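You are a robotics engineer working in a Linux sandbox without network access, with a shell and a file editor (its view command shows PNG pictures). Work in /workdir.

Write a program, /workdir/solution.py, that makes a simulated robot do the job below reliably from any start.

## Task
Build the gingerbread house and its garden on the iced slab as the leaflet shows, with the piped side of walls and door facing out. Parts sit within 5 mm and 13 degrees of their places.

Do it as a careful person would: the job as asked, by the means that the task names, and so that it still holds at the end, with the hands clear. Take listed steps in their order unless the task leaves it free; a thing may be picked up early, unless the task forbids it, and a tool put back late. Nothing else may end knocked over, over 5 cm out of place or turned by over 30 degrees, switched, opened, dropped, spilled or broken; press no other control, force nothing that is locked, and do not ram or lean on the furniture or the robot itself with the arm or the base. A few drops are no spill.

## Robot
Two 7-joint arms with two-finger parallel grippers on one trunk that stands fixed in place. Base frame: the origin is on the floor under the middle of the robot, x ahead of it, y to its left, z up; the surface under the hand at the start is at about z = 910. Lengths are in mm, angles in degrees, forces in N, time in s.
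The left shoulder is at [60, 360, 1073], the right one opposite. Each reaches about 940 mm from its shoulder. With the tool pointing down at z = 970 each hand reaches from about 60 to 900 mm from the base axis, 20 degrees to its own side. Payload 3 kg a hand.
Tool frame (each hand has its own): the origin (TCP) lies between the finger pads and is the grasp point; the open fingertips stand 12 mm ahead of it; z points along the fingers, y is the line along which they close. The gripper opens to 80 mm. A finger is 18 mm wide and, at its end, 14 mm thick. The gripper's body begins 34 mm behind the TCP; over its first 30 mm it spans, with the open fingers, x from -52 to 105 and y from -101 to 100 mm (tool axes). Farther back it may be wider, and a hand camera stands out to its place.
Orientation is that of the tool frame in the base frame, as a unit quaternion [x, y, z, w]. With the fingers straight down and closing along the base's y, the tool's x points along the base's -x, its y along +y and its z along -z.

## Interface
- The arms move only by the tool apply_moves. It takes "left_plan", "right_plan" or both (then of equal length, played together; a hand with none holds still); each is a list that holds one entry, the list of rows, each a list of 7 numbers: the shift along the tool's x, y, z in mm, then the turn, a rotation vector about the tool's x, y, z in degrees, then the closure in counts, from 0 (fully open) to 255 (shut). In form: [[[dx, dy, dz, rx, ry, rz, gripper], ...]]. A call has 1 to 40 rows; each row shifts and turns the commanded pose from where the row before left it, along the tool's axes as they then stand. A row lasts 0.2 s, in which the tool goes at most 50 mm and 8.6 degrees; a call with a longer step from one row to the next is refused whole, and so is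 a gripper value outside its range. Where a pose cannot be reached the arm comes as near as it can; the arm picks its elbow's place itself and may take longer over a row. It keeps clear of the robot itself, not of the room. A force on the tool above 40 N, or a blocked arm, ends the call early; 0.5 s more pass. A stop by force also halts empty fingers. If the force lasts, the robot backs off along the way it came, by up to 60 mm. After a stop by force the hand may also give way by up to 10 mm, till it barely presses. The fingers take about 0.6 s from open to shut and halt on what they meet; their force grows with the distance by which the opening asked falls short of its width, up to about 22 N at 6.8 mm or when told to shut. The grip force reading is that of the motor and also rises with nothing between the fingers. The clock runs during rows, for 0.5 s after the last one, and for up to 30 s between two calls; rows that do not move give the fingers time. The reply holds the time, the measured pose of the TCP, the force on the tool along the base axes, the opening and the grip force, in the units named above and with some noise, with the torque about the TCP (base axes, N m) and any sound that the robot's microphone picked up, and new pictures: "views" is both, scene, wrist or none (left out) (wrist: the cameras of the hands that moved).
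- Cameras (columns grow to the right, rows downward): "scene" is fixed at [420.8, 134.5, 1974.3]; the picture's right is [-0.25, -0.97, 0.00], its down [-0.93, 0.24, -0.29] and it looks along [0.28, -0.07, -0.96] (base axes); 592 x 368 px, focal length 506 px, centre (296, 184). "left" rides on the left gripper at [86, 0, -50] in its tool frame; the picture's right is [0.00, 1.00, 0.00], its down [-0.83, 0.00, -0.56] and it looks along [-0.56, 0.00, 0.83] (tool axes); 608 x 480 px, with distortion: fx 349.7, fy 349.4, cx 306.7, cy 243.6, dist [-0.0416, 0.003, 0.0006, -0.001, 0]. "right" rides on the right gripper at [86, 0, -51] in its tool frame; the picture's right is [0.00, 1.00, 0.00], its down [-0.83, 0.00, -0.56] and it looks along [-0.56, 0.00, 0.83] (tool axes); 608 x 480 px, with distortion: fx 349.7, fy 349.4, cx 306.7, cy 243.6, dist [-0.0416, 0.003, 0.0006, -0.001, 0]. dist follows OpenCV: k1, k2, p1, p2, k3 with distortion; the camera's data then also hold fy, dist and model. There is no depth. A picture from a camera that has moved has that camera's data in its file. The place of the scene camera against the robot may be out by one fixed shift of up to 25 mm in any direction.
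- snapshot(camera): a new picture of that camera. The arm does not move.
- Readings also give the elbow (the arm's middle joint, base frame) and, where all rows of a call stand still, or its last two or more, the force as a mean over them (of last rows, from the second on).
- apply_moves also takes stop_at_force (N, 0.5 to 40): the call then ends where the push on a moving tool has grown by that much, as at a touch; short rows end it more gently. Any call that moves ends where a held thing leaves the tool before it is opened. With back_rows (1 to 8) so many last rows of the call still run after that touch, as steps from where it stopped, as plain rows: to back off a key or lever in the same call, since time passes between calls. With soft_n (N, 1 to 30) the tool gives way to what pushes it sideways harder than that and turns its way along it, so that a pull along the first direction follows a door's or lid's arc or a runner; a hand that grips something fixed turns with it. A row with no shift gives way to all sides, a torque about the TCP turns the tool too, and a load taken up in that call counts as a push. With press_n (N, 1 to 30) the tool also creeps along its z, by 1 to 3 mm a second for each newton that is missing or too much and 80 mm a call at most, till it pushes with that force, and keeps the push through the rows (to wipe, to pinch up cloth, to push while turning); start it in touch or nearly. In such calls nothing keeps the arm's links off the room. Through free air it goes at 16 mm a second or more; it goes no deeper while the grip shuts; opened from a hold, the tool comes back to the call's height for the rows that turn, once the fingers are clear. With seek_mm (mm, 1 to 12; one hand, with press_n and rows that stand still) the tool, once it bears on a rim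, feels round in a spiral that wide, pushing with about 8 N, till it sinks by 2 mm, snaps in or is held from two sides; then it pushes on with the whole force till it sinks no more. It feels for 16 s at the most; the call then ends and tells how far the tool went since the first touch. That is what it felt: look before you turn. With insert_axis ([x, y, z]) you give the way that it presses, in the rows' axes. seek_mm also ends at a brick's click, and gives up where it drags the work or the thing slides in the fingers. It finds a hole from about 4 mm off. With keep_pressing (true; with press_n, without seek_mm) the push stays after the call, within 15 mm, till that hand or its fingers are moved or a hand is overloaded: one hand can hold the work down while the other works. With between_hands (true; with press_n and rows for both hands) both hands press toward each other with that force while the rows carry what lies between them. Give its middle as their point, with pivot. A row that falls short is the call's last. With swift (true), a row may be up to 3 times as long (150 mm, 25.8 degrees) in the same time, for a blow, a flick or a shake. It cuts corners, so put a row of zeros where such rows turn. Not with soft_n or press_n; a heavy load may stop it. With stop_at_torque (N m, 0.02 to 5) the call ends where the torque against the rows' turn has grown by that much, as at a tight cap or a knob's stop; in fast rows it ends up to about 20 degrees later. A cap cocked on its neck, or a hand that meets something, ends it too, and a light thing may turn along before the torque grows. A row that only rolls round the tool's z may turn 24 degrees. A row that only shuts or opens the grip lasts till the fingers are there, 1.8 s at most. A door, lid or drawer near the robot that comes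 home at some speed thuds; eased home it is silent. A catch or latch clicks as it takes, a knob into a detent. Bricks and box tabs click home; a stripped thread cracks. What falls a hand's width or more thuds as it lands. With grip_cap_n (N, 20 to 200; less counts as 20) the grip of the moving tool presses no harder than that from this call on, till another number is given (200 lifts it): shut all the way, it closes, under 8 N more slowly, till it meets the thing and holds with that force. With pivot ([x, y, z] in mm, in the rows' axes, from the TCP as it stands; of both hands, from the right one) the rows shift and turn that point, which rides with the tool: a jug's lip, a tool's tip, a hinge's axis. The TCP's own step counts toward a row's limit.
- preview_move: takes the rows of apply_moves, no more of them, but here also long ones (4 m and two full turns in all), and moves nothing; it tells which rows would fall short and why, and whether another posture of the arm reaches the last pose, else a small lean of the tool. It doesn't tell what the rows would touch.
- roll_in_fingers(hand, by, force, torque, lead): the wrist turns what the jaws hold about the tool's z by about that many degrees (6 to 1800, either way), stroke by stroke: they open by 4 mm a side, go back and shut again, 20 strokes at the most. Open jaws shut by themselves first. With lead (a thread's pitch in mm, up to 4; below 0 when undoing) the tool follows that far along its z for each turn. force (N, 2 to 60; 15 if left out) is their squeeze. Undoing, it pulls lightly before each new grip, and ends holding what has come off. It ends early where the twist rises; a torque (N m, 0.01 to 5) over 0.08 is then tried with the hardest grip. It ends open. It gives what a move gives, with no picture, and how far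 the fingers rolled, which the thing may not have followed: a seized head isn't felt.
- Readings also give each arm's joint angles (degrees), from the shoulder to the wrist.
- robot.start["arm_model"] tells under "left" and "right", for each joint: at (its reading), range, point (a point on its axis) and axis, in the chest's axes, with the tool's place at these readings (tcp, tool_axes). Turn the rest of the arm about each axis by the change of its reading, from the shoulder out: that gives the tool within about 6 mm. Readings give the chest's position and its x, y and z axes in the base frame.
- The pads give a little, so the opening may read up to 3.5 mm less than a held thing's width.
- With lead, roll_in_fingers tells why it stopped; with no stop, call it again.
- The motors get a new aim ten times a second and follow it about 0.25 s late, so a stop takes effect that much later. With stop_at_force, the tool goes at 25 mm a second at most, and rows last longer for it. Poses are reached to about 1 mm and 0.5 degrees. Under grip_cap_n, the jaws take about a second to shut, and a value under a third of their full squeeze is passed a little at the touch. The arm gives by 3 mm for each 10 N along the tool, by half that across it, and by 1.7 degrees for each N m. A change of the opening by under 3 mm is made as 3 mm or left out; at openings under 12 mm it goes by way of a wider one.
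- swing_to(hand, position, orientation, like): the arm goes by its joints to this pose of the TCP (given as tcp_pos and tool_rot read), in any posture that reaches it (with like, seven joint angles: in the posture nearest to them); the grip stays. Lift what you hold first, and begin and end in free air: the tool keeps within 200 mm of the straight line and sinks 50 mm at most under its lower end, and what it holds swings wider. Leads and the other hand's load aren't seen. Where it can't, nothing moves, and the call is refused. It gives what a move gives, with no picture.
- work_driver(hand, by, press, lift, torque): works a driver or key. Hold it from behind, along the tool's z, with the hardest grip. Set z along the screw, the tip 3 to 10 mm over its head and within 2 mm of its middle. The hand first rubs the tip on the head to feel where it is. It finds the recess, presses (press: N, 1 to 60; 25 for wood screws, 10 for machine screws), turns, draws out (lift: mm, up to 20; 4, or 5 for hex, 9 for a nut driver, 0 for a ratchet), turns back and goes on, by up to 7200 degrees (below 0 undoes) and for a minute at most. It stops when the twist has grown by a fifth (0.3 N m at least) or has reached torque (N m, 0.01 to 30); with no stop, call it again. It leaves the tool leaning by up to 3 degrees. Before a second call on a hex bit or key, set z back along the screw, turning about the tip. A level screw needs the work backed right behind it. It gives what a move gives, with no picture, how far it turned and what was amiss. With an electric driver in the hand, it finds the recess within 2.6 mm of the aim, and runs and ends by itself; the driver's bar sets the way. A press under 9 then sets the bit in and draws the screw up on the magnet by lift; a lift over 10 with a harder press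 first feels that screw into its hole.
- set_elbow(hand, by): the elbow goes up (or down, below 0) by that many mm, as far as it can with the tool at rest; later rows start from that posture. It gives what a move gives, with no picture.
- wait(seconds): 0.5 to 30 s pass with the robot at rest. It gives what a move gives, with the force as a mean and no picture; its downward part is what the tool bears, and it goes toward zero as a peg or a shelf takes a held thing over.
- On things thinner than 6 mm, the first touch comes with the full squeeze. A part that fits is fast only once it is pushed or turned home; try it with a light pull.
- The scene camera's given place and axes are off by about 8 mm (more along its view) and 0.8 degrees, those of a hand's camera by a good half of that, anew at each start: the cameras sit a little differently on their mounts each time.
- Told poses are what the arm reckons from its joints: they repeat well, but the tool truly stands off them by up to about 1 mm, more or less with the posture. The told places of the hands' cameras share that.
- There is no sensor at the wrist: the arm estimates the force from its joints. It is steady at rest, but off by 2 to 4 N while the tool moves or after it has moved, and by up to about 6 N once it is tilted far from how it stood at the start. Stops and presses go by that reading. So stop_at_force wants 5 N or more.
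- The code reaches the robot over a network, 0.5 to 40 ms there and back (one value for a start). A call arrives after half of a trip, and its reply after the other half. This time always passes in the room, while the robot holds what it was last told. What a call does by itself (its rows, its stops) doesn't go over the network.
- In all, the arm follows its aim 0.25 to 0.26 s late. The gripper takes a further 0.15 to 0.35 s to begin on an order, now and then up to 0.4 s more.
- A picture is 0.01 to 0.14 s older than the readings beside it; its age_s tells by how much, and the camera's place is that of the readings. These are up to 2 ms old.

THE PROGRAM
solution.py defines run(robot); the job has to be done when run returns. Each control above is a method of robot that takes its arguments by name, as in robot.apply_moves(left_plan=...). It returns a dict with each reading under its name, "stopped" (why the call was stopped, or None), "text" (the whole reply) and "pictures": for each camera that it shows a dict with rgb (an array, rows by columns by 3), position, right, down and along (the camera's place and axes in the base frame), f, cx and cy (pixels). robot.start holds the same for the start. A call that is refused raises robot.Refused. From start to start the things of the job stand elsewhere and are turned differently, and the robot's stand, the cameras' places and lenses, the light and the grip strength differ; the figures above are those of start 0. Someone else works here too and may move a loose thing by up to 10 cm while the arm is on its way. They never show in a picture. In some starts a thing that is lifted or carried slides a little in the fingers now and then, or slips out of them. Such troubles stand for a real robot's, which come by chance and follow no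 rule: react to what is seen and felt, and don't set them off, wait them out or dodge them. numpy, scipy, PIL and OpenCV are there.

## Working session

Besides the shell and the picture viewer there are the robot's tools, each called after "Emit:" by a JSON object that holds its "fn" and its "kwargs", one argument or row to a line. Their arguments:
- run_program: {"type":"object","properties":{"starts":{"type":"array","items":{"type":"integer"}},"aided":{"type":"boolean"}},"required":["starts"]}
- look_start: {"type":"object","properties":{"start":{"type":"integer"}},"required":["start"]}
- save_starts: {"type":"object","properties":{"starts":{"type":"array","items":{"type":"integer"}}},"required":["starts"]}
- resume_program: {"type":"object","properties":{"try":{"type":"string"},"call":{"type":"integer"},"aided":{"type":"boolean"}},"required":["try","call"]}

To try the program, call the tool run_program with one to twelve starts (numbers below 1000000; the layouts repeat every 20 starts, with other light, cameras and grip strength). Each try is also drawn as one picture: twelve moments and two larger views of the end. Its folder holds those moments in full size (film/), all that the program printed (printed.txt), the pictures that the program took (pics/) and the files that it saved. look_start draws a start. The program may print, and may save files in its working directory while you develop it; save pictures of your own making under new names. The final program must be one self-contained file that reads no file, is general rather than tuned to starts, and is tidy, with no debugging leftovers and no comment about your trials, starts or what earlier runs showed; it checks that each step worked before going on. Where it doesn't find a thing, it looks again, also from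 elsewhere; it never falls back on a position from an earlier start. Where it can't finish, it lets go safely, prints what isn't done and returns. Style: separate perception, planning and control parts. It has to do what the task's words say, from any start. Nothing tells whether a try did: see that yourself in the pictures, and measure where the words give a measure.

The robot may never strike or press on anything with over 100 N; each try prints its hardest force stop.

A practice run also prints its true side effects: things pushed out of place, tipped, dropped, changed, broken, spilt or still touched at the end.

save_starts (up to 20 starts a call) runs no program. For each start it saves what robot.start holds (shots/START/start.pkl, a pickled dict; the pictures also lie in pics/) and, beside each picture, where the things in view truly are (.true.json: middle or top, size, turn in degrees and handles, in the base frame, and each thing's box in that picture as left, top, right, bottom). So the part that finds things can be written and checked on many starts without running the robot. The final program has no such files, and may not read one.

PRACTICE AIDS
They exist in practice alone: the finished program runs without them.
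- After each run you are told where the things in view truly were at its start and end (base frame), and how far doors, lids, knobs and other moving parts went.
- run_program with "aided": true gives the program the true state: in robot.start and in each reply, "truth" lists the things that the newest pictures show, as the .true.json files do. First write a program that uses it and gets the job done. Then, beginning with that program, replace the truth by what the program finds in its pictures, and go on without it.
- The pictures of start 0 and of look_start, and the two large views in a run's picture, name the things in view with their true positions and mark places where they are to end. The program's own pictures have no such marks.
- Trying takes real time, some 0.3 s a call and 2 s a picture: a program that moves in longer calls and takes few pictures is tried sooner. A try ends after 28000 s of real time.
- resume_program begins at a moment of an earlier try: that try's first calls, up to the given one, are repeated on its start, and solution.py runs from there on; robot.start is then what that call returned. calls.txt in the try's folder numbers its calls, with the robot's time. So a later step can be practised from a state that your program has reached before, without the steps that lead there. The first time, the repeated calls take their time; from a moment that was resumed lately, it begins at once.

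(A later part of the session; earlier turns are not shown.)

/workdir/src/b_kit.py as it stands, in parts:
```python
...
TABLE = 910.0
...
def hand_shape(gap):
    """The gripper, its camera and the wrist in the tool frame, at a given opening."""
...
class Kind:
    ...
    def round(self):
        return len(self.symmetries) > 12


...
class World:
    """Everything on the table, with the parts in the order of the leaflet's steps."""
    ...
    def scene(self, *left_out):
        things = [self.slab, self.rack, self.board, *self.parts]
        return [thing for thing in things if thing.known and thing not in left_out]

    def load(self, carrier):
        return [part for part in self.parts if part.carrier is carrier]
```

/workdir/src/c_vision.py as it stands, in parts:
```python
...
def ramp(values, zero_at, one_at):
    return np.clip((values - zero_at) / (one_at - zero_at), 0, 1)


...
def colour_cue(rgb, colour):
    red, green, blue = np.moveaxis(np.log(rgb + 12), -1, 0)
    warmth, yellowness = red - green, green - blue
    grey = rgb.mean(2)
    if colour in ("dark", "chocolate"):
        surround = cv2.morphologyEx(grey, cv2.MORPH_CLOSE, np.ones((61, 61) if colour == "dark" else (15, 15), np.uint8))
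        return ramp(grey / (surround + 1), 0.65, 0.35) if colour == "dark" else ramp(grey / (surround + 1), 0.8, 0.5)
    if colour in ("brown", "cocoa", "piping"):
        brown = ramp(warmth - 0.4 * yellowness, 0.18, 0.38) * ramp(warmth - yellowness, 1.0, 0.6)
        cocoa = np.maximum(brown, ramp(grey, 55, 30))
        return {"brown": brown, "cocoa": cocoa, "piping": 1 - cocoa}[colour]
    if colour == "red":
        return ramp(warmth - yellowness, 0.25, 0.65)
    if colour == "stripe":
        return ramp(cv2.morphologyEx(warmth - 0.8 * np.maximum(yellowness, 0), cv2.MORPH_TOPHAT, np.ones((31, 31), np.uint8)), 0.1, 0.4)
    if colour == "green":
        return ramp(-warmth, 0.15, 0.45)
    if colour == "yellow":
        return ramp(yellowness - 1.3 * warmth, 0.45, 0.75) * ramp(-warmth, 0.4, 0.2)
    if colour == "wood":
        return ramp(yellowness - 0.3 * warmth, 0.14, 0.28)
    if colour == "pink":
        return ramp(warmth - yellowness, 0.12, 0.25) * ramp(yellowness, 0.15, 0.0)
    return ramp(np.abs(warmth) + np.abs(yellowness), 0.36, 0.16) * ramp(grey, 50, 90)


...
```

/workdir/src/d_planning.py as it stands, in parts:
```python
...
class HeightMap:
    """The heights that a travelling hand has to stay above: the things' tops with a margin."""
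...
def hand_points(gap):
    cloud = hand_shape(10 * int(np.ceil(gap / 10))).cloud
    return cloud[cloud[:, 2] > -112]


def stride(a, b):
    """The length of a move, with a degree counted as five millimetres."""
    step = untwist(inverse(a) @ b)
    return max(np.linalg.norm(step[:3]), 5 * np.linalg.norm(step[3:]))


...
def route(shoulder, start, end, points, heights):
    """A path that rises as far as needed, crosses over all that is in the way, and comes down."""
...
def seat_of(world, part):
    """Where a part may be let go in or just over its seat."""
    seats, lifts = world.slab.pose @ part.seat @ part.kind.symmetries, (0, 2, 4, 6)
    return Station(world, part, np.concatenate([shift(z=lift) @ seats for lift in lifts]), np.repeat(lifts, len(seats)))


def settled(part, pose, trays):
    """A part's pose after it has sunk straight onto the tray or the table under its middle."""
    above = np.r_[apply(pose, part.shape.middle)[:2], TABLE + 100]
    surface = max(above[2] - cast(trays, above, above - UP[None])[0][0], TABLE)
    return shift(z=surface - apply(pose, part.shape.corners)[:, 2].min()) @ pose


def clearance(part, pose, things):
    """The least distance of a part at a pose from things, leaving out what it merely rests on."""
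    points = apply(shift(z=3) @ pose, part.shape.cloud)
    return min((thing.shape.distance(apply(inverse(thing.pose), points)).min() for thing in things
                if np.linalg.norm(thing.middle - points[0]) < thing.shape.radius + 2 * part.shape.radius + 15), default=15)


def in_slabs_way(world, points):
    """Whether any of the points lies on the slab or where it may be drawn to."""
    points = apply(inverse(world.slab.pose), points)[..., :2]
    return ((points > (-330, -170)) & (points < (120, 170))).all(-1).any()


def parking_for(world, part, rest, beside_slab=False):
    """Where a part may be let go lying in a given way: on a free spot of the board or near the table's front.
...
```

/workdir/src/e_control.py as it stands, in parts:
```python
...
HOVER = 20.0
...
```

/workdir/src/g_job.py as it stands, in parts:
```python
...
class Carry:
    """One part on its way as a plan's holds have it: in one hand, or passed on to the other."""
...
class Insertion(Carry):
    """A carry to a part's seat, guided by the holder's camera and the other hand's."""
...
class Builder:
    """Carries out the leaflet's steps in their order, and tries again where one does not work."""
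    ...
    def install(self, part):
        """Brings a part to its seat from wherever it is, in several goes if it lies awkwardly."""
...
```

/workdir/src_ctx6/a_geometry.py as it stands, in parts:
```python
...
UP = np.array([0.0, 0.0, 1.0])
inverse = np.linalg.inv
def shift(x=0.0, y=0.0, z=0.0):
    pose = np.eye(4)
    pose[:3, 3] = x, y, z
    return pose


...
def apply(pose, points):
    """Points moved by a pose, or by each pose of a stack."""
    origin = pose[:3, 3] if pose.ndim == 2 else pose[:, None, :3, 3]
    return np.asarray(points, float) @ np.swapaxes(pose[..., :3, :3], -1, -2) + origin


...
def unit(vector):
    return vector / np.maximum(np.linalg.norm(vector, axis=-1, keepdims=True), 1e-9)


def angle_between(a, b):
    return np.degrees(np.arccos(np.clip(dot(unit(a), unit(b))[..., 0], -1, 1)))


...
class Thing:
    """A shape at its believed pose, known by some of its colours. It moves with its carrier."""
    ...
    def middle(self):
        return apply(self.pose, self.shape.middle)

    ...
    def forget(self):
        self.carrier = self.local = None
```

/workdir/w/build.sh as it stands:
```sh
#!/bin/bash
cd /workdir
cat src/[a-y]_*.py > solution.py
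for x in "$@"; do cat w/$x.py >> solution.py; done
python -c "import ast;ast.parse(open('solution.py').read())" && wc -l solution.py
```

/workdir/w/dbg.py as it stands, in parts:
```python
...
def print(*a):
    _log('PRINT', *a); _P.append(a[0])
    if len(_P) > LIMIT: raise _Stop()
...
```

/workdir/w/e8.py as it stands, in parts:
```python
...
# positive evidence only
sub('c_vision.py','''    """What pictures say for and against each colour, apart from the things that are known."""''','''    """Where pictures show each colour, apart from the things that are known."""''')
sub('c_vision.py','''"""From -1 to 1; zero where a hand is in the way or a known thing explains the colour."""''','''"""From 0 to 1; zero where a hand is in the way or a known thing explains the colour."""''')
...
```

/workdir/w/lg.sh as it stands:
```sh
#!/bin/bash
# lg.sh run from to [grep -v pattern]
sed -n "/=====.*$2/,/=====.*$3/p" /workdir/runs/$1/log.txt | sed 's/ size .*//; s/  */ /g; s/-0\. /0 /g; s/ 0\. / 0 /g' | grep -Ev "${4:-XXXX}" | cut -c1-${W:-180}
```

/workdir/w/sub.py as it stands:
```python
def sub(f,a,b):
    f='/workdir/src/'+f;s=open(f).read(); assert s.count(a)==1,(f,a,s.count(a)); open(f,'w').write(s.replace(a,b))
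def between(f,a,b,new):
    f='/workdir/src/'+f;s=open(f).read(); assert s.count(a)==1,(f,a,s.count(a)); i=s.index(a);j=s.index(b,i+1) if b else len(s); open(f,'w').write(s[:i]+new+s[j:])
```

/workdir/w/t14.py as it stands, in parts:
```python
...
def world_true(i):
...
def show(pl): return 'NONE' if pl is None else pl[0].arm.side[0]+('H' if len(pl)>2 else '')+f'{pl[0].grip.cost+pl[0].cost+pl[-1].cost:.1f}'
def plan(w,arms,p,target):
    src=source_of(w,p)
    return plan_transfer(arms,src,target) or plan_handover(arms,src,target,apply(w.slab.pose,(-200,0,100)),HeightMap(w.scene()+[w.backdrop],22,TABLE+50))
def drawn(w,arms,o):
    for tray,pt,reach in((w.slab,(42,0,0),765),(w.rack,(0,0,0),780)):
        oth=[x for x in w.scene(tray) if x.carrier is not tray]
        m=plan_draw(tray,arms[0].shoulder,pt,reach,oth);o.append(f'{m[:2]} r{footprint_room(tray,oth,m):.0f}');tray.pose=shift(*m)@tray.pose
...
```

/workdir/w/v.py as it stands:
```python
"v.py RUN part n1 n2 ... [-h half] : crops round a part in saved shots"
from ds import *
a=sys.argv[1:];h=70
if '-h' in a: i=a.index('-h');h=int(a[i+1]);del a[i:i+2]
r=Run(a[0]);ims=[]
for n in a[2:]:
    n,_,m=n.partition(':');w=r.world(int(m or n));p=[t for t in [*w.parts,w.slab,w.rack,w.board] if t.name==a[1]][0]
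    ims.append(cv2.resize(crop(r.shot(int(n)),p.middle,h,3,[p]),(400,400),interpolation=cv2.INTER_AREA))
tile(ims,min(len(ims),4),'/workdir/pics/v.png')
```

```bash
cd /workdir/w && cat > e11.py <<'E'
from sub import *
sub('c_vision.py','''        cocoa = np.maximum(brown, ramp(grey, 55, 30))
        return {"brown": brown, "cocoa": cocoa, "piping": 1 - cocoa}[colour]
''','''        if colour == "piping":
            return 1 - np.maximum(brown, ramp(grey, 55, 30))
        return brown if colour == "brown" else np.maximum(brown, ramp(grey, 105, 62))
''')
E
python e11.py; cat > mc.py <<'E'
"mc.py gen seed n : drops with MuJoCo -> drops/*.pkl ;  mc.py plan files : the recovery logic on them"
from t14 import *
import mujoco,os
def physics(w,part,vel=(0,0,0),spin=(0,0,0),T=2.5):
    assets=[];bodies=[]
    def geoms(t,pose):
        out=''
        for c,k in itertools.compress(t.shape.pieces,t.shape.solid):
            if c=='dark' or np.linalg.norm(apply(t.pose,k).mean(0)-part.middle)>420: continue
            n=f'm{len(assets)}';assets.append(f'<mesh name="{n}" vertex="{" ".join(f"{x/1000:.6f}" for x in apply(pose,k).ravel())}"/>')
            out+=f'<geom type="mesh" mesh="{n}"/>'
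        return out
    static=''.join(geoms(t,t.pose) for t in w.scene(part))
    q=Rotation.from_matrix(part.pose[:3,:3]).as_quat()[[3,0,1,2]]
    xml=f'''<mujoco><option timestep="0.0005" cone="elliptic" integrator="implicitfast"/><default><geom friction="0.6 0.002 0.0003" condim="6" solref="0.004 0.7" density="900"/></default>
    <worldbody><geom type="plane" size="3 3 1" pos="0 0 0.91"/>{static}<body pos="{' '.join(map(str,part.pose[:3,3]/1000))}" quat="{' '.join(map(str,q))}"><freejoint/>{geoms(part,np.eye(4))}</body></worldbody><asset>{''.join(assets)}</asset></mujoco>'''
    m=mujoco.MjModel.from_xml_string(xml);d=mujoco.MjData(m);d.qvel[:3]=np.array(vel)/1000;d.qvel[3:]=spin
    for k in range(int(T/.05)):
        mujoco.mj_step(m,d,100)
        if k>5 and np.abs(d.qvel).max()<.003: break
    P=shift(*d.qpos[:3]*1000);P[:3,:3]=Rotation.from_quat(d.qpos[[4,5,6,3]]).as_matrix();return P
def dump(w): return {t.name:(t.local,t.carrier.name if t.carrier else None) for t in [w.slab,w.rack,w.board,w.backdrop,*w.parts]}
def undump(d):
    w=World();names={t.name:t for t in [w.slab,w.rack,w.board,w.backdrop,*w.parts]}
    for n,(p,c) in d.items(): names[n].local,names[n].carrier=p,names.get(c)
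    return w
def gen(i,n):
    rng=np.random.default_rng(i);w,arms=world_true(i);wf=w.parts[8]
    for p in w.parts[11:14]:
        p.forget()
        for _ in range(500):
            pose=settled(p,shift(rng.uniform(500,880),rng.uniform(-520,-60)+w.slab.middle[1],1000),[w.board])
            if clearance(p,pose,w.scene(p))>2.5 and clearance(p,pose,[t for t in w.scene(p) if t is not w.board])>15 and not in_slabs_way(w,apply(pose,p.shape.corners)) and pose[1,3]>-540: break
        p.pose=pose
    if in_slabs_way(w,apply(wf.pose,wf.shape.corners)):
        wf.pose=shift(z=-1)@plan(w,arms,wf,parking_for(w,wf,wf.kind.rests[0],True))[-1].part
    drawn(w,arms,[])
    for k,p in enumerate(w.parts):
        pl=plan(w,arms,p,seat_of(w,p))
        if pl and len(pl)==2:
            a,b=pl;home=p.carrier,p.local
            pts=np.vstack([hand_points(a.grip.width),apply(inverse(a.grip.pose),p.shape.cloud)])
            path=route(a.arm.shoulder,shift(z=HOVER)@a.tool,shift(*(p.stages[0]+HOVER*UP))@b.tool,pts,HeightMap(w.scene(p)+[w.backdrop],14,TABLE+50))
            s=np.r_[0,np.cumsum([stride(x,y) for x,y in itertools.pairwise(path)])]
            for j in range(n):
                m=min(np.searchsorted(s,rng.uniform(40,s[-1])),len(path)-2);v=unit((path[m+1]-path[m])[:3,3])*100
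                p.carrier=None;p.pose=path[m]@inverse(a.grip.pose);h=p.middle
                p.pose=physics(w,p,v,rng.normal(0,.7,3))
                pickle.dump(dict(i=i,k=k,world=dump(w),start=h),open(f'drops/{i:02d}_{k:02d}_{j}.pkl','wb'))
        elif not pl: print('no plan',i,p.name)
        p.carrier=w.slab;p.local=p.seat
class Mock:
    def __getattr__(s,n): return lambda *a,**k: None
def recover(f,verbose=False):
    d=pickle.load(open(f,'rb'));w=undump(d['world']);p=w.parts[d['k']];o=[];t=time.time()
    arms=[]
    for s in('left','right'):
        a=Mock();a.side=s;a.shoulder=np.array([60,360 if s=='left' else -360,1073.]);a.pose=np.eye(4);a.hand=Thing('hand',hand_shape(80),pose=np.eye(4));arms.append(a)
    b=Builder.__new__(Builder);b.world=w;b.rig=Mock();b.rig.arms=arms;b.rig.heights=lambda m:HeightMap(w.scene()+[w.backdrop],m,TABLE+50);b.rig.world=w
    b.finder=Mock();b.finder.world=w;b.finder.rig=b.rig;last={q:q.pose for q in w.parts}
    def locate(q):
        if not np.allclose(last[q],q.pose) and q.carrier is None:
            o.append(f'({q.name.split()[-1] if q is not p else ""}{(q.middle-apply(last[q],q.shape.middle))[:2].round().astype(int)})')
            q.pose=last[q]=physics(w,q)
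        return [1]
    b.finder.locate=locate
    def set_in(s): o.append('in:'+show([s.source,*s.handover,s.target]));s.part.carrier,s.part.local=w.slab,s.part.seat
    def set_down(s,h): o.append('park:'+show([s.source,*s.handover,s.target]));s.part.carrier,s.part.local=None,h.part
    Carry.pick=Carry.put_back=lambda *a:None;Insertion.set_in=set_in;Carry.set_down=set_down
    where=apply(inverse(w.slab.pose),p.middle).round().astype(int);tilt=angle_between(p.pose[:3,2],UP),angle_between(p.pose[:3,0],UP)
    res='LOOP'
    for _ in range(2):
        try: b.install(p);res='ok';break
        except Setback as e:
            if 'as it lies' in str(e): res='STUCK';break
    print(res,os.path.basename(f)[:-4],p.name,where,f'z{tilt[0]:.0f} x{tilt[1]:.0f}',*o,f'{time.time()-t:.0f}s',flush=True)
if __name__=='__main__':
    if sys.argv[1]=='gen':
        os.makedirs('drops',exist_ok=True)
        for i in sys.argv[3:]: gen(int(i),int(sys.argv[2]))
    else:
        for f in sys.argv[2:]: recover(f if '/' in f else f'drops/{f}.pkl')
E
export OMP_NUM_THREADS=1 OPENBLAS_NUM_THREADS=1; time python mc.py gen 1 0 && time python mc.py plan drops/00_*
```

```text
LOOP 00_00_0 plain gable [ 55 130   4] z67 x157 ([-30   0]) ([30  0]) ([-30   0]) ([30  0]) ([30  0]) 46s
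ok 00_01_0 star gable [-95  -3   4] z90 x0 in:rH5.1 2s
ok 00_02_0 left side wall [-14 175   0] z67 x24 in:lH7.6 1s
ok 00_03_0 right side wall [-16 281   5] z90 x180 park:l5.2 ([-260 -309]) in:lH4.6 4s
ok 00_04_0 chimney [  -4 -186   12] z70 x93 in:r3.4 0s
ok 00_05_0 door [-90 144   1] z94 x11 in:rH8.4 3s
ok 00_06_0 right roof panel [   9 -183    4] z26 x91 in:r1.9 1s
ok 00_07_0 left roof panel [  22 -195    6] z0 x90 in:r5.5 1s
ok 00_08_0 wafer roll [-106 -209    0] z90 x75 ([-26  15]) in:r9.1 16s
STUCK 00_09_0 green tree [-50 152   0] z91 x8 4s
ok 00_10_0 white tree [ 34 152  -3] z78 x163 ([100   0]) in:lH8.9 7s
ok 00_11_0 red gumdrop [-97 -40  11] z0 x90 in:l5.6 3s
STUCK 00_12_0 green gumdrop [ 56 -70  10] z92 x12 20s
ok 00_13_0 yellow gumdrop [-106 -120   11] z0 x90 in:r2.6 1s
ok 00_14_0 right fence [-149  -71   19] z0 x90 in:r0.6 1s
ok 00_15_0 left fence [-149   74   19] z0 x90 in:l1.0 1s
ok 00_16_0 left stick [-147   39   26] z44 x132 in:l5.1 0s
ok 00_17_0 right stick [-104  -54    5] z90 x105 in:l9.1 0s
real	0m20.410s
user	0m20.050s
sys	0m0.234s

real	1m52.334s
user	1m51.447s
sys	0m0.134s
```

```bash
cd /workdir/w && export OMP_NUM_THREADS=1 OPENBLAS_NUM_THREADS=1; (nohup sh -c 'python mc.py gen 2 $(seq 0 19) > gen.txt 2>&1; python mc.py plan drops/*_0.pkl > mc0.txt 2>&1' >/dev/null 2>&1 &) ; cd .. && w/build.sh dbg
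```

```text
2298 solution.py
```

Emit:
{"fn": "run_program", "kwargs": {
  "starts": [102,113],
  "aided": true
}}

```text
start 102: the program ran to its end; ended at 1407 s after 819 calls; force stops 0; side effects: none; picture: runs/019_start102/film.png
truly, at the start (base frame, mm): iced cake slab middle [722.0, -63.0, 919.0], turned -91.0 degrees; plain gable wall middle [860.0, 339.0, 968.0], turned -84.0 degrees; star gable wall middle [815.0, 334.0, 968.0], turned -84.0 degrees; gingerbread side wall middle [770.0, 329.0, 950.0], turned -84.0 degrees; gingerbread roof panel middle [825.0, -280.0, 944.0], turned -90.0 degrees; gingerbread fence middle [681.0, 319.0, 941.0], turned -84.0 degrees; peppermint stick middle [717.0, -275.0, 953.0], turned -90.0 degrees; gingerbread side wall middle [725.0, 324.0, 950.0], turned -84.0 degrees; gingerbread roof panel middle [825.0, -365.0, 944.0], turned -90.0 degrees; gingerbread fence middle [636.0, 314.0, 941.0], turned -84.0 degrees; peppermint stick middle [717.0, -325.0, 953.0], turned -90.0 degrees; wafer roll middle [628.0, -154.0, 934.0], turned -54.0 degrees; chocolate door middle [725.0, 188.0, 947.0], turned -84.0 degrees; gingerbread chimney middle [717.0, -455.0, 977.0], turned -90.0 degrees; green tree biscuit middle [874.0, 205.0, 956.0], turned -84.0 degrees; white tree biscuit middle [800.0, 196.0, 961.0], turned -84.0 degrees
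truly, at the end (base frame, mm): iced cake slab middle [642.0, -28.0, 919.0], turned -91.0 degrees; plain gable wall middle [730.0, -28.0, 966.0], turned -91.0 degrees; star gable wall middle [645.0, -28.0, 966.0], turned -90.0 degrees; gingerbread roof panel middle [687.0, 12.0, 1003.0], turned -90.0 degrees; gingerbread fence middle [658.0, 318.0, 941.0], turned -84.0 degrees; peppermint stick middle [717.0, -275.0, 953.0], turned -90.0 degrees; gingerbread side wall middle [686.0, -75.0, 948.0], turned -1.0 degrees; gingerbread roof panel middle [687.0, -68.0, 1003.0], turned -90.0 degrees; gingerbread fence middle [613.0, 313.0, 941.0], turned -84.0 degrees; peppermint stick middle [717.0, -325.0, 953.0], turned -90.0 degrees; wafer roll middle [558.0, -131.0, 933.0], turned 127.0 degrees; chocolate door middle [634.0, -28.0, 945.0], turned -92.0 degrees; gingerbread chimney middle [696.0, -114.0, 975.0], turned -91.0 degrees; green tree biscuit middle [846.0, 201.0, 956.0], turned -84.0 degrees; white tree biscuit middle [776.0, 194.0, 961.0], turned -84.0 degrees; red gumdrop middle [641.0, -391.0, 934.0], turned 86.0 degrees
10 prints; FAILED FAILED ['FAILED']

start 113: the program ran to its end; ended at 1616 s after 1057 calls; force stops 0; side effects: none; picture: runs/019_start113/film.png
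truly, at the start (base frame, mm): iced cake slab middle [743.0, 97.0, 919.0], turned -91.0 degrees; plain gable wall middle [819.0, 472.0, 968.0], turned -83.0 degrees; star gable wall middle [774.0, 467.0, 968.0], turned -83.0 degrees; gingerbread side wall middle [729.0, 462.0, 950.0], turned -83.0 degrees; gingerbread roof panel middle [833.0, -117.0, 944.0], turned -87.0 degrees; gingerbread fence middle [640.0, 451.0, 941.0], turned -83.0 degrees; peppermint stick middle [725.0, -117.0, 953.0], turned -87.0 degrees; gingerbread side wall middle [685.0, 456.0, 950.0], turned -83.0 degrees; gingerbread roof panel middle [838.0, -202.0, 944.0], turned -87.0 degrees; gingerbread fence middle [595.0, 446.0, 941.0], turned -83.0 degrees; peppermint stick middle [728.0, -167.0, 953.0], turned -87.0 degrees; wafer roll middle [901.0, -323.0, 928.0], turned 143.0 degrees; chocolate door middle [686.0, 321.0, 947.0], turned -83.0 degrees; gingerbread chimney middle [734.0, -297.0, 977.0], turned -87.0 degrees; green tree biscuit middle [835.0, 338.0, 956.0], turned -83.0 degrees; white tree biscuit middle [760.0, 329.0, 961.0], turned -83.0 degrees
truly, at the end (base frame, mm): iced cake slab middle [723.0, 100.0, 919.0], turned -89.0 degrees; plain gable wall middle [811.0, 101.0, 966.0], turned -89.0 degrees; star gable wall middle [727.0, 100.0, 966.0], turned -89.0 degrees; gingerbread roof panel middle [766.0, 140.0, 1003.0], turned -89.0 degrees; gingerbread fence middle [618.0, 172.0, 939.0], turned -88.0 degrees; peppermint stick middle [619.0, 125.0, 951.0], turned 43.0 degrees; gingerbread roof panel middle [769.0, 61.0, 1003.0], turned -89.0 degrees; gingerbread fence middle [620.0, 25.0, 939.0], turned 90.0 degrees; peppermint stick middle [619.0, 72.0,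 951.0], turned 12.0 degrees; wafer roll middle [769.0, 101.0, 1014.0], turned 91.0 degrees; chocolate door middle [715.0, 100.0, 945.0], turned -89.0 degrees; gingerbread chimney middle [780.0, 14.0, 975.0], turned 91.0 degrees; green tree biscuit middle [687.0, 193.0, 954.0], turned -90.0 degrees; white tree biscuit middle [687.0, 193.0, 959.0], turned 0.0 degrees; red gumdrop middle [672.0, 58.0, 932.0], turned 77.0 degrees; green gumdrop middle [673.0, 24.0, 932.0], turned 16.0 degrees
2 prints; ['The house and its garden stand.']
```

```bash
cd /workdir; cat > w/sum.sh <<'E'
#!/bin/bash
# sum.sh run : steps with trouble
grep -E "PRINT|IN PLACE.*False|END|DROP|slid|heard|Trace|Error" /workdir/runs/$1/log.txt | sed 's/ size .*//; s/  */ /g' | cut -c1-${W:-200}
E
chmod +x w/sum.sh; w/sum.sh 019_start102; echo; w/sum.sh 019_start113; cat w/gen.txt; wc -l w/mc0.txt; cut -d' ' -f1 w/mc0.txt | sort | uniq -c
```

```text
[72 62s] PRINT Setback (ready the wafer roll): the fingers find no hold on it.
[96 67s] PRINT Setback (ready the wafer roll): the fingers find no hold on it.
[120 78s] PRINT Setback (ready the wafer roll): the fingers find no hold on it.
[134 89s] PRINT Setback (ready the wafer roll): the fingers met something on their way to it.
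[134 89s] PRINT FAILED ready the wafer roll
[242 105s] slid slab [-88. 40. 0.] [-80.13 35.5 -0. ] -0.6772669176443585
[255 108s] slid rack [-24. 0. 0.] [-22.43 -2.08 -0. ] 5.430552185391761
[694 251s] PRINT Setback (set in the wafer roll): the fingers find no hold on it.
[728 281s] PRINT Setback (set in the wafer roll): the fingers met something on their way to it.
[773 304s] PRINT Setback (set in the wafer roll): the fingers find no hold on it.
[819 325s] PRINT Setback (set in the wafer roll): the fingers find no hold on it.
[819 325s] PRINT FAILED set in the wafer roll
[819 325s] END 1406.6

[95 61s] slid slab [-56. 0. 0.] [-22.75 2.15 0. ] 0.15601559922905214
[104 64s] slid slab [-32. 0. 0.] [-26.88 1.63 0. ] 0.36915323314464293
[116 67s] slid slab [-24. 0. 0.] [-35.43 2.95 0. ] 0.9475323079798088
[679 221s] PRINT Setback (lowering the white tree): it has slid so far in the fingers that the hand has no room.
[1055 298s] slid slab [15.5 -1.29 -0. ] [-19.28 3.15 0. ] 0.6328993315131548
[1057 298s] PRINT The house and its garden stand.
[1057 298s] END 1616.1
280 w/mc0.txt
      8 LOOP
     13 STUCK
    259 ok
```

```bash
cd /workdir && W=240 w/lg.sh 019_start102 "ready the wafer" "set in the plain" "fit \[|opening" | head -50; W=240 w/lg.sh 019_start102 "set in the wafer" "XXX" "fit \[|opening|IN PLACE" | head -30
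```

```text
[49 58s] ===== ready the wafer roll
[55 61s] recognise [27, 28, 29] wafer roll 0.94 455/482 455/482 455/482 376/466 374/464 447/477 411/530 374/468 [ 627.53 -153.22 934.86] x [ 0.09 -0.13 -0.99] z [ 0.81 0.59 0 ] belief-truth [-0.47 0.78 0.86]
[55 62s] plan wafer roll | right g1.5 c0.3 gap31 at[-7.5 0 56. ] z[0 0 -1.] | right g1.5 c0.0 gap31 at[-7.5 0 56. ] z[ 0 0. -1.]
[61 62s] feel right short 0.7 [ 0.2 0.8 -0.1]
[67 62s] holds right False (13, 0.5) 11.9 0.0
[72 62s] PRINT Setback (ready the wafer roll): the fingers find no hold on it.
[72 62s] ===== ready the wafer roll
[79 65s] recognise [31, 32, 33] wafer roll 0.92 115/477 127/542 186/465 339/516 369/491 372/493 340/519 442/479 370/491 369/465 [ 632.72 -160.21 933.77] x [ 0.09 -0.13 -0.99] z [ 0.81 0.59 0 ] belief-truth [-0.28 -0.21 -0.23]
[79 66s] plan wafer roll | right g1.8 c0.1 gap31 at[-9. 0 56.] z[0 0 -1.] | right g1.8 c0.0 gap31 at[-9. 0 56.] z[ 0 0. -1.]
[85 67s] feel right short 0.4 [-1.1 1.2 1.4]
[91 67s] holds right False (13, 0.5) 11.6 0.1
[96 67s] PRINT Setback (ready the wafer roll): the fingers find no hold on it.
[96 67s] ===== ready the wafer roll
[103 69s] recognise [35, 36, 37] wafer roll 0.72 345/471 367/509 327/477 239/506 374/516 245/506 344/493 259/471 [ 632.98 -160.48 933.54] x [-0.03 0.04 -1. ] z [0.81 0.59 0 ] belief-truth [-0.02 -0.48 -0.46]
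[103 77s] recognise [35, 36, 37] wafer roll 0.84 404/480 334/502 388/478 391/478 263/548 327/504 378/478 14/127 277/486 275/527 249/462 [ 632.83 -160.41 934. ] x [ 0.02 -0.02 -1. ] z [0.81 0.59 0 ] belief-truth [-0.17 -0.41 0 ]
[103 77s] plan wafer roll | right g1.8 c0.0 gap31 at[-9. 0 56.] z[ 0 0. -1.] | right g1.8 c0.0 gap31 at[-9. 0 56.] z[ 0 0. -1.]
[109 78s] feel right short 1.1 [-1.8 0.5 1.6]
[115 78s] holds right False (13, 0.5) 11.3 0.1
[120 78s] PRINT Setback (ready the wafer roll): the fingers find no hold on it.
[120 78s] ===== ready the wafer roll
[127 81s] recognise [39, 40, 41] wafer roll 0.72 313/484 310/471 339/469 235/521 269/531 254/461 302/521 293/490 [ 633.02 -160.61 933.43] x [-0.06 0.08 -1. ] z [0.8 0.6 0 ] belief-truth [ 0.02 0.39 -0.57]
[127 88s] recognise [39, 40, 41] wafer roll 0.87 349/503 302/517 389/478 372/509 397/477 377/475 409/471 374/479 20/127 256/504 257/462 [ 632.7 -160.41 934.45] x [ 0.52 -0.71 0.48] z [0.81 0.59 0.01] belief-truth [-0.3 0.59 0.45]
[127 89s] plan wafer roll | right g1.5 c0.6 gap31 at[-7.5 0 56. ] z[ 0.01 0 -1. ] | right g1.5 c0.0 gap31 at[-7.5 0 56. ] z[ 0 0. -1.]
[133 89s] TEXT ["stopped in row 8 (right hand): the force on the tool changed by as much as was asked; the commanded pose now lies on the row's line, as far along as the tool got"]
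[133 89s] feel right short 7.1 [-0.7 3. 0.5]
[134 89s] PRINT Setback (ready the wafer roll): the fingers met something on their way to it.
[134 89s] PRINT FAILED ready the wafer roll
[134 89s] ===== ready the red gumdrop
[141 91s] recognise [43, 44, 45] red gumdrop 0.92 127/139 127/138 125/135 127/142 66/136 71/149 67/133 87/149 65/137 [ 580.73 -444.52 920.31] x [ 0 0.03 -1. ] z [-0.99 0.11 0 ] 
[141 92s] plan red gumdrop | right g4.7 c1.2 gap39 at[ 7.79 0 14.5 ] z[ 0.49 -0.05 -0.87] | right g4.7 c0.4 gap39 at[ 7.79 0 14.5 ] z[-0.66 -0.38 -0.64]
[147 92s] feel right short 0.9 [-0.7 -0.9 0.3]
[154 92s] feel right short 0.7 [-0.8 2.8 -1.4]
[168 93s] recognise [47, 48, 49] red gumdrop 0.95 157/166 133/145 137/140 142/146 58/134 114/127 67/139 71/144 114/128 [ 431.77 -238.36 923.15] x [0.89 0.45 0.04] z [-0.04 -0.01 1. ] 
[174 95s] recognise [50, 51, 52] red gumdrop 0.99 140/141 150/153 152/154 149/150 64/134 71/138 111/126 66/141 111/126 [ 432.08 -238.39 922.66] x [ 0.92 0.39 -0.01] z [0.01 0.02 1. ] 
[174 96s] plan red gumdrop | right g1.7 c0.0 gap39 at[ 2.39 0 16.58] z[-0.33 -0.13 -0.94] | right g1.7 c0.0 gap39 at[ 2.39 0 16.58] z[-0.33 0.09 -0.94]
[180 96s] feel right short 0.9 [ 1. 2.9 -2. ]
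[187 96s] feel right short 0.7 [0.9 3.5 1.9]
[199 97s] recognise [54, 55, 56] red gumdrop 0.91 131/145 144/168 136/150 129/141 93/130 56/135 54/134 76/145 104/137 [ 640.44 -390.5 934.26] x [ 0.97 -0.23 -0.01] z [ 0.01 0 1. ] 
[199 97s] ===== ready the green gumdrop
[199 97s] ===== ready the yellow gumdrop
[205 99s] recognise [57, 58, 59] yellow gumdrop 0.90 129/142 119/132 124/138 136/151 67/135 67/149 60/145 59/136 54/136 [ 638.64 -211.03 919.87] x [-0.02 -0.01 -1. ] z [-0.01 1. -0.01] 
[205 100s] plan yellow gumdrop | right g4.7 c4.3 gap28 at[ 7.79 0 14.5 ] z[ 0 -0.51 -0.86] | right g4.7 c1.8 gap39 at[ 7.79 0 14.5 ] z[ 0.32 0.56 -0.77]
[211 100s] feel right short 0.6 [-1.2 1.4 2.1]
[218 101s] feel right short 0.2 [-1.5 2.5 0.4]
[230 102s] recognise [61, 62, 63] yellow gumdrop 0.98 135/141 77/138 147/150 103/118 140/143 83/145 51/133 51/138 108/119 [ 626.65 -305.68 934.16] x [-0.54 -0.84 0.01] z [0. 0.01 1. ] 
[230 102s] ===== draw the slab near
[233 103s] TEXT ["stopped in row 9 (left hand): the force on the tool changed by as much as was asked; the commanded pose now lies on the row's line, as far along as the tool got"]
[233 103s] feel left short 5.1 [-0.1 1.8 2.4]
[238 103s] press left [-5.1 5.3 18.6] [638. -61.6 940.8]
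[242 105s] slid slab [-88. 40. 0.] [-80.13 35.5 0 ] -0.6772669176443585
[671 237s] ===== set in the wafer roll
[677 241s] recognise [177, 178, 179] wafer roll 0.75 10/475 9/453 18/470 204/489 225/497 181/495 253/489 186/476 268/461 236/523 325/434 225/471 [ 553.25 -125.67 933.8 ] x [-0.14 0.19 -0.97] z [0.81 0.59 0 ] belief-truth [-0.75 0.33 -0.2 ]
[677 248s] recognise [177, 178, 179] wafer roll 0.77 329/430 327/434 300/456 291/431 279/435 11/153 265/494 271/489 216/470 255/421 266/458 [ 553.08 -125.48 933.8 ] x [-0.29 0.4 -0.87] z [0.81 0.59 0 ] belief-truth [-0.92 0.52 -0.2 ]
[677 250s] plan wafer roll | right g1.8 c0.1 gap31 at[-9. 0 56.] z[ 0 0. -1.] | right g1.8 c6.2 gap31 at[-9. 0 56.] z[0 0 -1.]
[683 251s] feel right short 1.0 [0.5 1.1 0.7]
[689 251s] holds right False (13, 0.5) 10.8 0.1
[694 251s] PRINT Setback (set in the wafer roll): the fingers find no hold on it.
[694 251s] ===== set in the wafer roll
[701 253s] recognise [181, 182, 183] wafer roll 0.73 344/473 317/484 317/477 239/523 316/481 259/468 282/497 315/469 [ 553.01 -125.4 933.93] x [-0.35 0.48 -0.8 ] z [0.8 0.59 0 ] belief-truth [-0.99 -0.4 -0.07]
[701 261s] recognise [181, 182, 183] wafer roll 0.82 395/488 300/517 380/487 398/490 400/487 312/521 339/486 308/525 235/520 271/496 265/500 [ 553.09 -125.44 933.94] x [ 0.28 -0.39 0.88] z [ 0.81 0.59 0 ] belief-truth [-0.91 -0.44 -0.06]
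[721 278s] recognise [190, 191, 192] wafer roll 0.78 382/495 392/501 340/498 289/561 293/517 318/508 311/506 291/494 [ 553.02 -125.3 933.58] x [ 0.33 -0.45 0.83] z [0.8 0.6 0.01] belief-truth [-0.98 -0.3 -0.42]
[721 280s] plan wafer roll | right g1.8 c0.2 gap31 at[-9. 0 56.] z[ 0.01 0 -1. ] | right g1.8 c6.7 gap31 at[-9. 0 56.] z[0 0 -1.]
[727 281s] TEXT ["stopped in row 8 (right hand): the force on the tool changed by as much as was asked; the commanded pose now lies on the row's line, as far along as the tool got"]
[727 281s] feel right short 6.3 [ 0.3 1.3 -0.7]
[728 281s] PRINT Setback (set in the wafer roll): the fingers met something on their way to it.
[728 281s] ===== set in the wafer roll
[735 284s] recognise [194, 195, 196] wafer roll 0.83 412/497 405/520 349/534 292/554 371/497 345/503 313/509 369/489 [ 553.05 -125.5 934.12] x [ 0.53 -0.73 0.43] z [0.8 0.59 0 ] belief-truth [-0.95 -0.5 0.12]
[738 284s] TEXT ['left hand out of reach, approached as far as the arm can: row 5 (row 5: the arm would meet the other arm; short by 10.0 mm and 5.0 degrees)']
[756 300s] recognise [203, 204, 205] wafer roll 0.87 414/477 354/475 171/510 299/500 314/482 251/461 279/494 285/469 [ 553.18 -125.41 934. ] x [ 0.5 -0.69 0.52] z [0.81 0.59 0 ] belief-truth [-0.82 -0.41 0 ]
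[756 303s] plan wafer roll | right g1.8 c0.0 gap31 at[-9. 0 56.] z[ 0 0. -1.] | right g1.8 c6.7 gap31 at[-9. 0 56.] z[0 0 -1.]
[762 304s] TEXT ["stopped in row 8 (right hand): the force on the tool changed by as much as was asked; the commanded pose now lies on the row's line, as far along as the tool got"]
[762 304s] feel right short 2.3 [-0.2 1.8 2.4]
[768 304s] holds right False (13, 0.5) 11.6 0.1
[773 304s] PRINT Setback (set in the wafer roll): the fingers find no hold on it.
[773 304s] ===== set in the wafer roll
[780 306s] recognise [207, 208, 209] wafer roll 0.89 391/477 260/451 426/481 304/490 351/505 325/528 301/524 295/491 [ 555.22 -128.75 933.37] x [ 0.33 -0.45 0.83] z [0.8 0.6 0.01] belief-truth [-0.78 0.25 -0.63]
[802 322s] recognise [216, 217, 218] wafer roll 0.85 407/481 399/481 394/467 382/482 324/479 269/550 293/500 299/493 [ 555.51 -128.7 933.19] x [ 0.32 -0.44 0.84] z [0.81 0.59 0 ] belief-truth [-0.49 0.3 -0.81]
[802 325s] plan wafer roll | right g1.8 c0.4 gap31 at[-9. 0 56.] z[ 0 0. -1.] | right g1.8 c6.7 gap31 at[-9. 0 56.] z[0 0 -1.]
[808 325s] feel right short 0.7 [ 0.4 2.1 -0.3]
[814 325s] holds right False (13, 0.5) 11.3 0.5
```

```bash
cd /workdir && grep -E "opening \w+ (12.3|11.3)" runs/01[4-9]*/log.txt | sed 's/runs.//; s/log.txt//' | cut -c1-100; grep -E "^(6[0-9]|7[0-2]|8[4-9]|9[0-6]) " runs/019_start102/moves.txt | sed 's/  */ /g' | cut -c1-200; cd w; python v.py 019_start102 'wafer roll' 27:30 29:30 30:30 31:34 33:34 34:34 38:38 42:42 -h 130
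```

```text
015_start60/:[942 330s]   opening right 12.3 12.2 1.1
015_start85/:[1150 291s]   opening right 12.3 12.4 0.4
015_start85/:[1170 296s]   opening right 12.3 12.7 0.4
015_start85/:[1190 302s]   opening right 12.3 12.4 0.5
016_start101/:[39 61s]   opening right 12.3 11.2 3.3
016_start106/:[39 55s]   opening right 12.3 12.4 1.0
016_start106/:[598 261s]   opening right 12.3 12.4 0.6
017_start107/:[540 253s]   opening right 12.3 12.2 1.1
017_start111/:[42 52s]   opening right 12.3 11.2 4.0
019_start102/:[63 62s]   opening right 12.3 11.9 0.0
019_start102/:[87 67s]   opening right 11.3 11.6 0.0
019_start102/:[111 78s]   opening right 11.3 11.3 0.1
019_start102/:[685 251s]   opening right 11.3 10.8 0.0
019_start102/:[764 304s]   opening right 11.3 11.6 0.1
019_start102/:[810 325s]   opening right 11.3 11.3 0.4
019_start113/:[556 177s]   opening right 12.3 12.8 1.8
60 right 4 [-0.02 0.11 0.3 0.01 0.09 0.01] [ 627.3 -152.7 977.2] [-1.1 0.8 0.3] 32.1 0.1 [ 32 16 -12 113 3 52 -18] 
61 right 8 [ 0.22 0.02 -0.7 0.09 0.23 0.01] [ 627.3 -153.2 943.2] [ 0.2 0.8 -0.1] 32.1 0.0 [ 31 18 -12 114 4 48 -19] 
62 right 1 [-0.08 -0.06 -0.1 -0. -0. -0. ] [ 627.4 -153.2 943.3] [ 0.2 0.7 -0.1] 11.9 0.1 [ 31 18 -12 114 4 48 -19] 
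63 right 1 [-0. 0. 0. -0. -0. -0.] [ 627.4 -153.2 943.3] [ 0.4 0.7 -0.1] 11.9 0.0 [ 31 18 -12 114 4 48 -19] 
64 right 1 [-0. 0. 0. -0. -0. -0.] [ 627.4 -153.2 943.3] [ 0.3 0.8 -0.2] 11.9 0.1 [ 31 18 -12 114 4 48 -19] 
65 right 1 [-0. 0. 0. -0. -0. -0.] [ 627.4 -153.2 943.3] [ 0.2 0.8 -0.2] 11.9 0.1 [ 31 18 -12 114 4 48 -19] 
66 right 1 [-0. 0. 0. -0. -0. -0.] [ 627.4 -153.2 943.3] [ 0.2 0.8 -0.1] 11.9 0.1 [ 31 18 -12 114 4 48 -19] 
67 right 1 [-0. 0. 0. -0. -0. -0.] [ 627.4 -153.2 943.3] [ 0.1 0.8 -0.2] 11.9 0.0 [ 31 18 -12 114 4 48 -19] 
68 right 1 [-0. 0. 0. -0. -0. -0.] [ 627.4 -153.2 943.3] [ 0.3 0.8 -0.2] 18.1 0.1 [ 31 18 -12 114 4 48 -19] 
69 right 1 [-0. 0. 0. -0. -0. -0.] [ 627.4 -153.2 943.3] [ 0.2 0.7 -0.1] 18.1 0.1 [ 31 18 -12 114 4 48 -19] 
70 right 1 [-0. 0. 0. -0. -0. -0.] [ 627.4 -153.2 943.3] [ 0.3 0.7 -0.2] 31.1 0.1 [ 31 18 -12 114 4 48 -19] 
71 right 1 [-0. 0. 0. -0. -0. -0.] [ 627.4 -153.2 943.3] [ 0.3 0.8 -0.1] 31.1 0.2 [ 31 18 -12 114 4 48 -19] 
72 right 8 [ 0.15 -0.04 0.1 -0.07 -0.14 0. ] [ 627.2 -152.6 1003.2] [-0.8 0.3 -2. ] 31.1 0.1 [ 31 14 -12 111 3 55 -18] 
84 right 5 [-0.05 -0.36 0.27 -0.27 0.03 -0.17] [ 632.5 -159.7 977.6] [-0.4 3. 0.1] 31.3 0.1 [ 34 16 -15 112 4 52 -20] 
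85 right 8 [-0.06 -0.29 0.28 0.2 0.06 -0.06] [ 632.8 -160.2 942.6] [-1.1 1.2 1.4] 31.3 0.0 [ 33 19 -15 114 5 48 -20] 
86 right 1 [ 0. -0. -0.1 0. -0. -0. ] [ 632.8 -160.2 942.7] [-1.1 1.2 1.4] 11.6 0.0 [ 33 19 -15 114 5 48 -20] 
87 right 1 [-0. 0. 0. 0. -0. -0.] [ 632.8 -160.2 942.7] [-1.2 1.2 1.4] 11.6 0.0 [ 33 19 -15 114 5 48 -20] 
88 right 1 [ 0.06 -0.08 0. 0. -0. -0. ] [ 632.8 -160.3 942.7] [-1. 1.3 1.4] 11.6 0.1 [ 33 19 -15 114 5 48 -20] 
89 right 1 [-0.06 0.08 -0. 0. -0. -0. ] [ 632.8 -160.2 942.7] [-1.1 1.2 1.4] 11.6 0.1 [ 33 19 -15 114 5 48 -20] 
90 right 1 [ 0.06 -0.08 0. 0. -0. -0. ] [ 632.8 -160.3 942.7] [-1.1 1.3 1.3] 11.6 0.1 [ 33 19 -15 114 5 48 -20] 
91 right 1 [-0.06 0.08 -0. 0. -0. -0. ] [ 632.8 -160.2 942.7] [-1.1 1.2 1.4] 11.6 0.1 [ 33 19 -15 114 5 48 -20] 
92 right 1 [-0. 0. 0. 0. -0. -0.] [ 632.8 -160.2 942.7] [-1. 1.3 1.3] 17.6 0.1 [ 33 19 -15 114 5 48 -20] 
93 right 1 [-0. 0. 0. 0. -0. -0.] [ 632.8 -160.2 942.7] [-1.1 1.1 1.3] 17.6 0.0 [ 33 19 -15 114 5 48 -20] 
94 right 1 [-0. 0. 0. 0. -0. -0.] [ 632.8 -160.2 942.7] [-1.2 1.2 1.4] 30.5 0.0 [ 33 19 -15 114 5 48 -20] 
95 right 1 [ 0.06 -0.08 0. 0. -0. -0. ] [ 632.8 -160.3 942.7] [-1.1 1.1 1.4] 30.5 0.0 [ 33 19 -15 114 5 48 -20] 
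96 right 8 [ 0.18 0.03 -0.12 0. -0. -0. ] [ 632. -159.2 1002.8] [-0.1 1.1 -0.5] 30.5 0.1 [ 34 14 -15 111 3 55 -19] 
```

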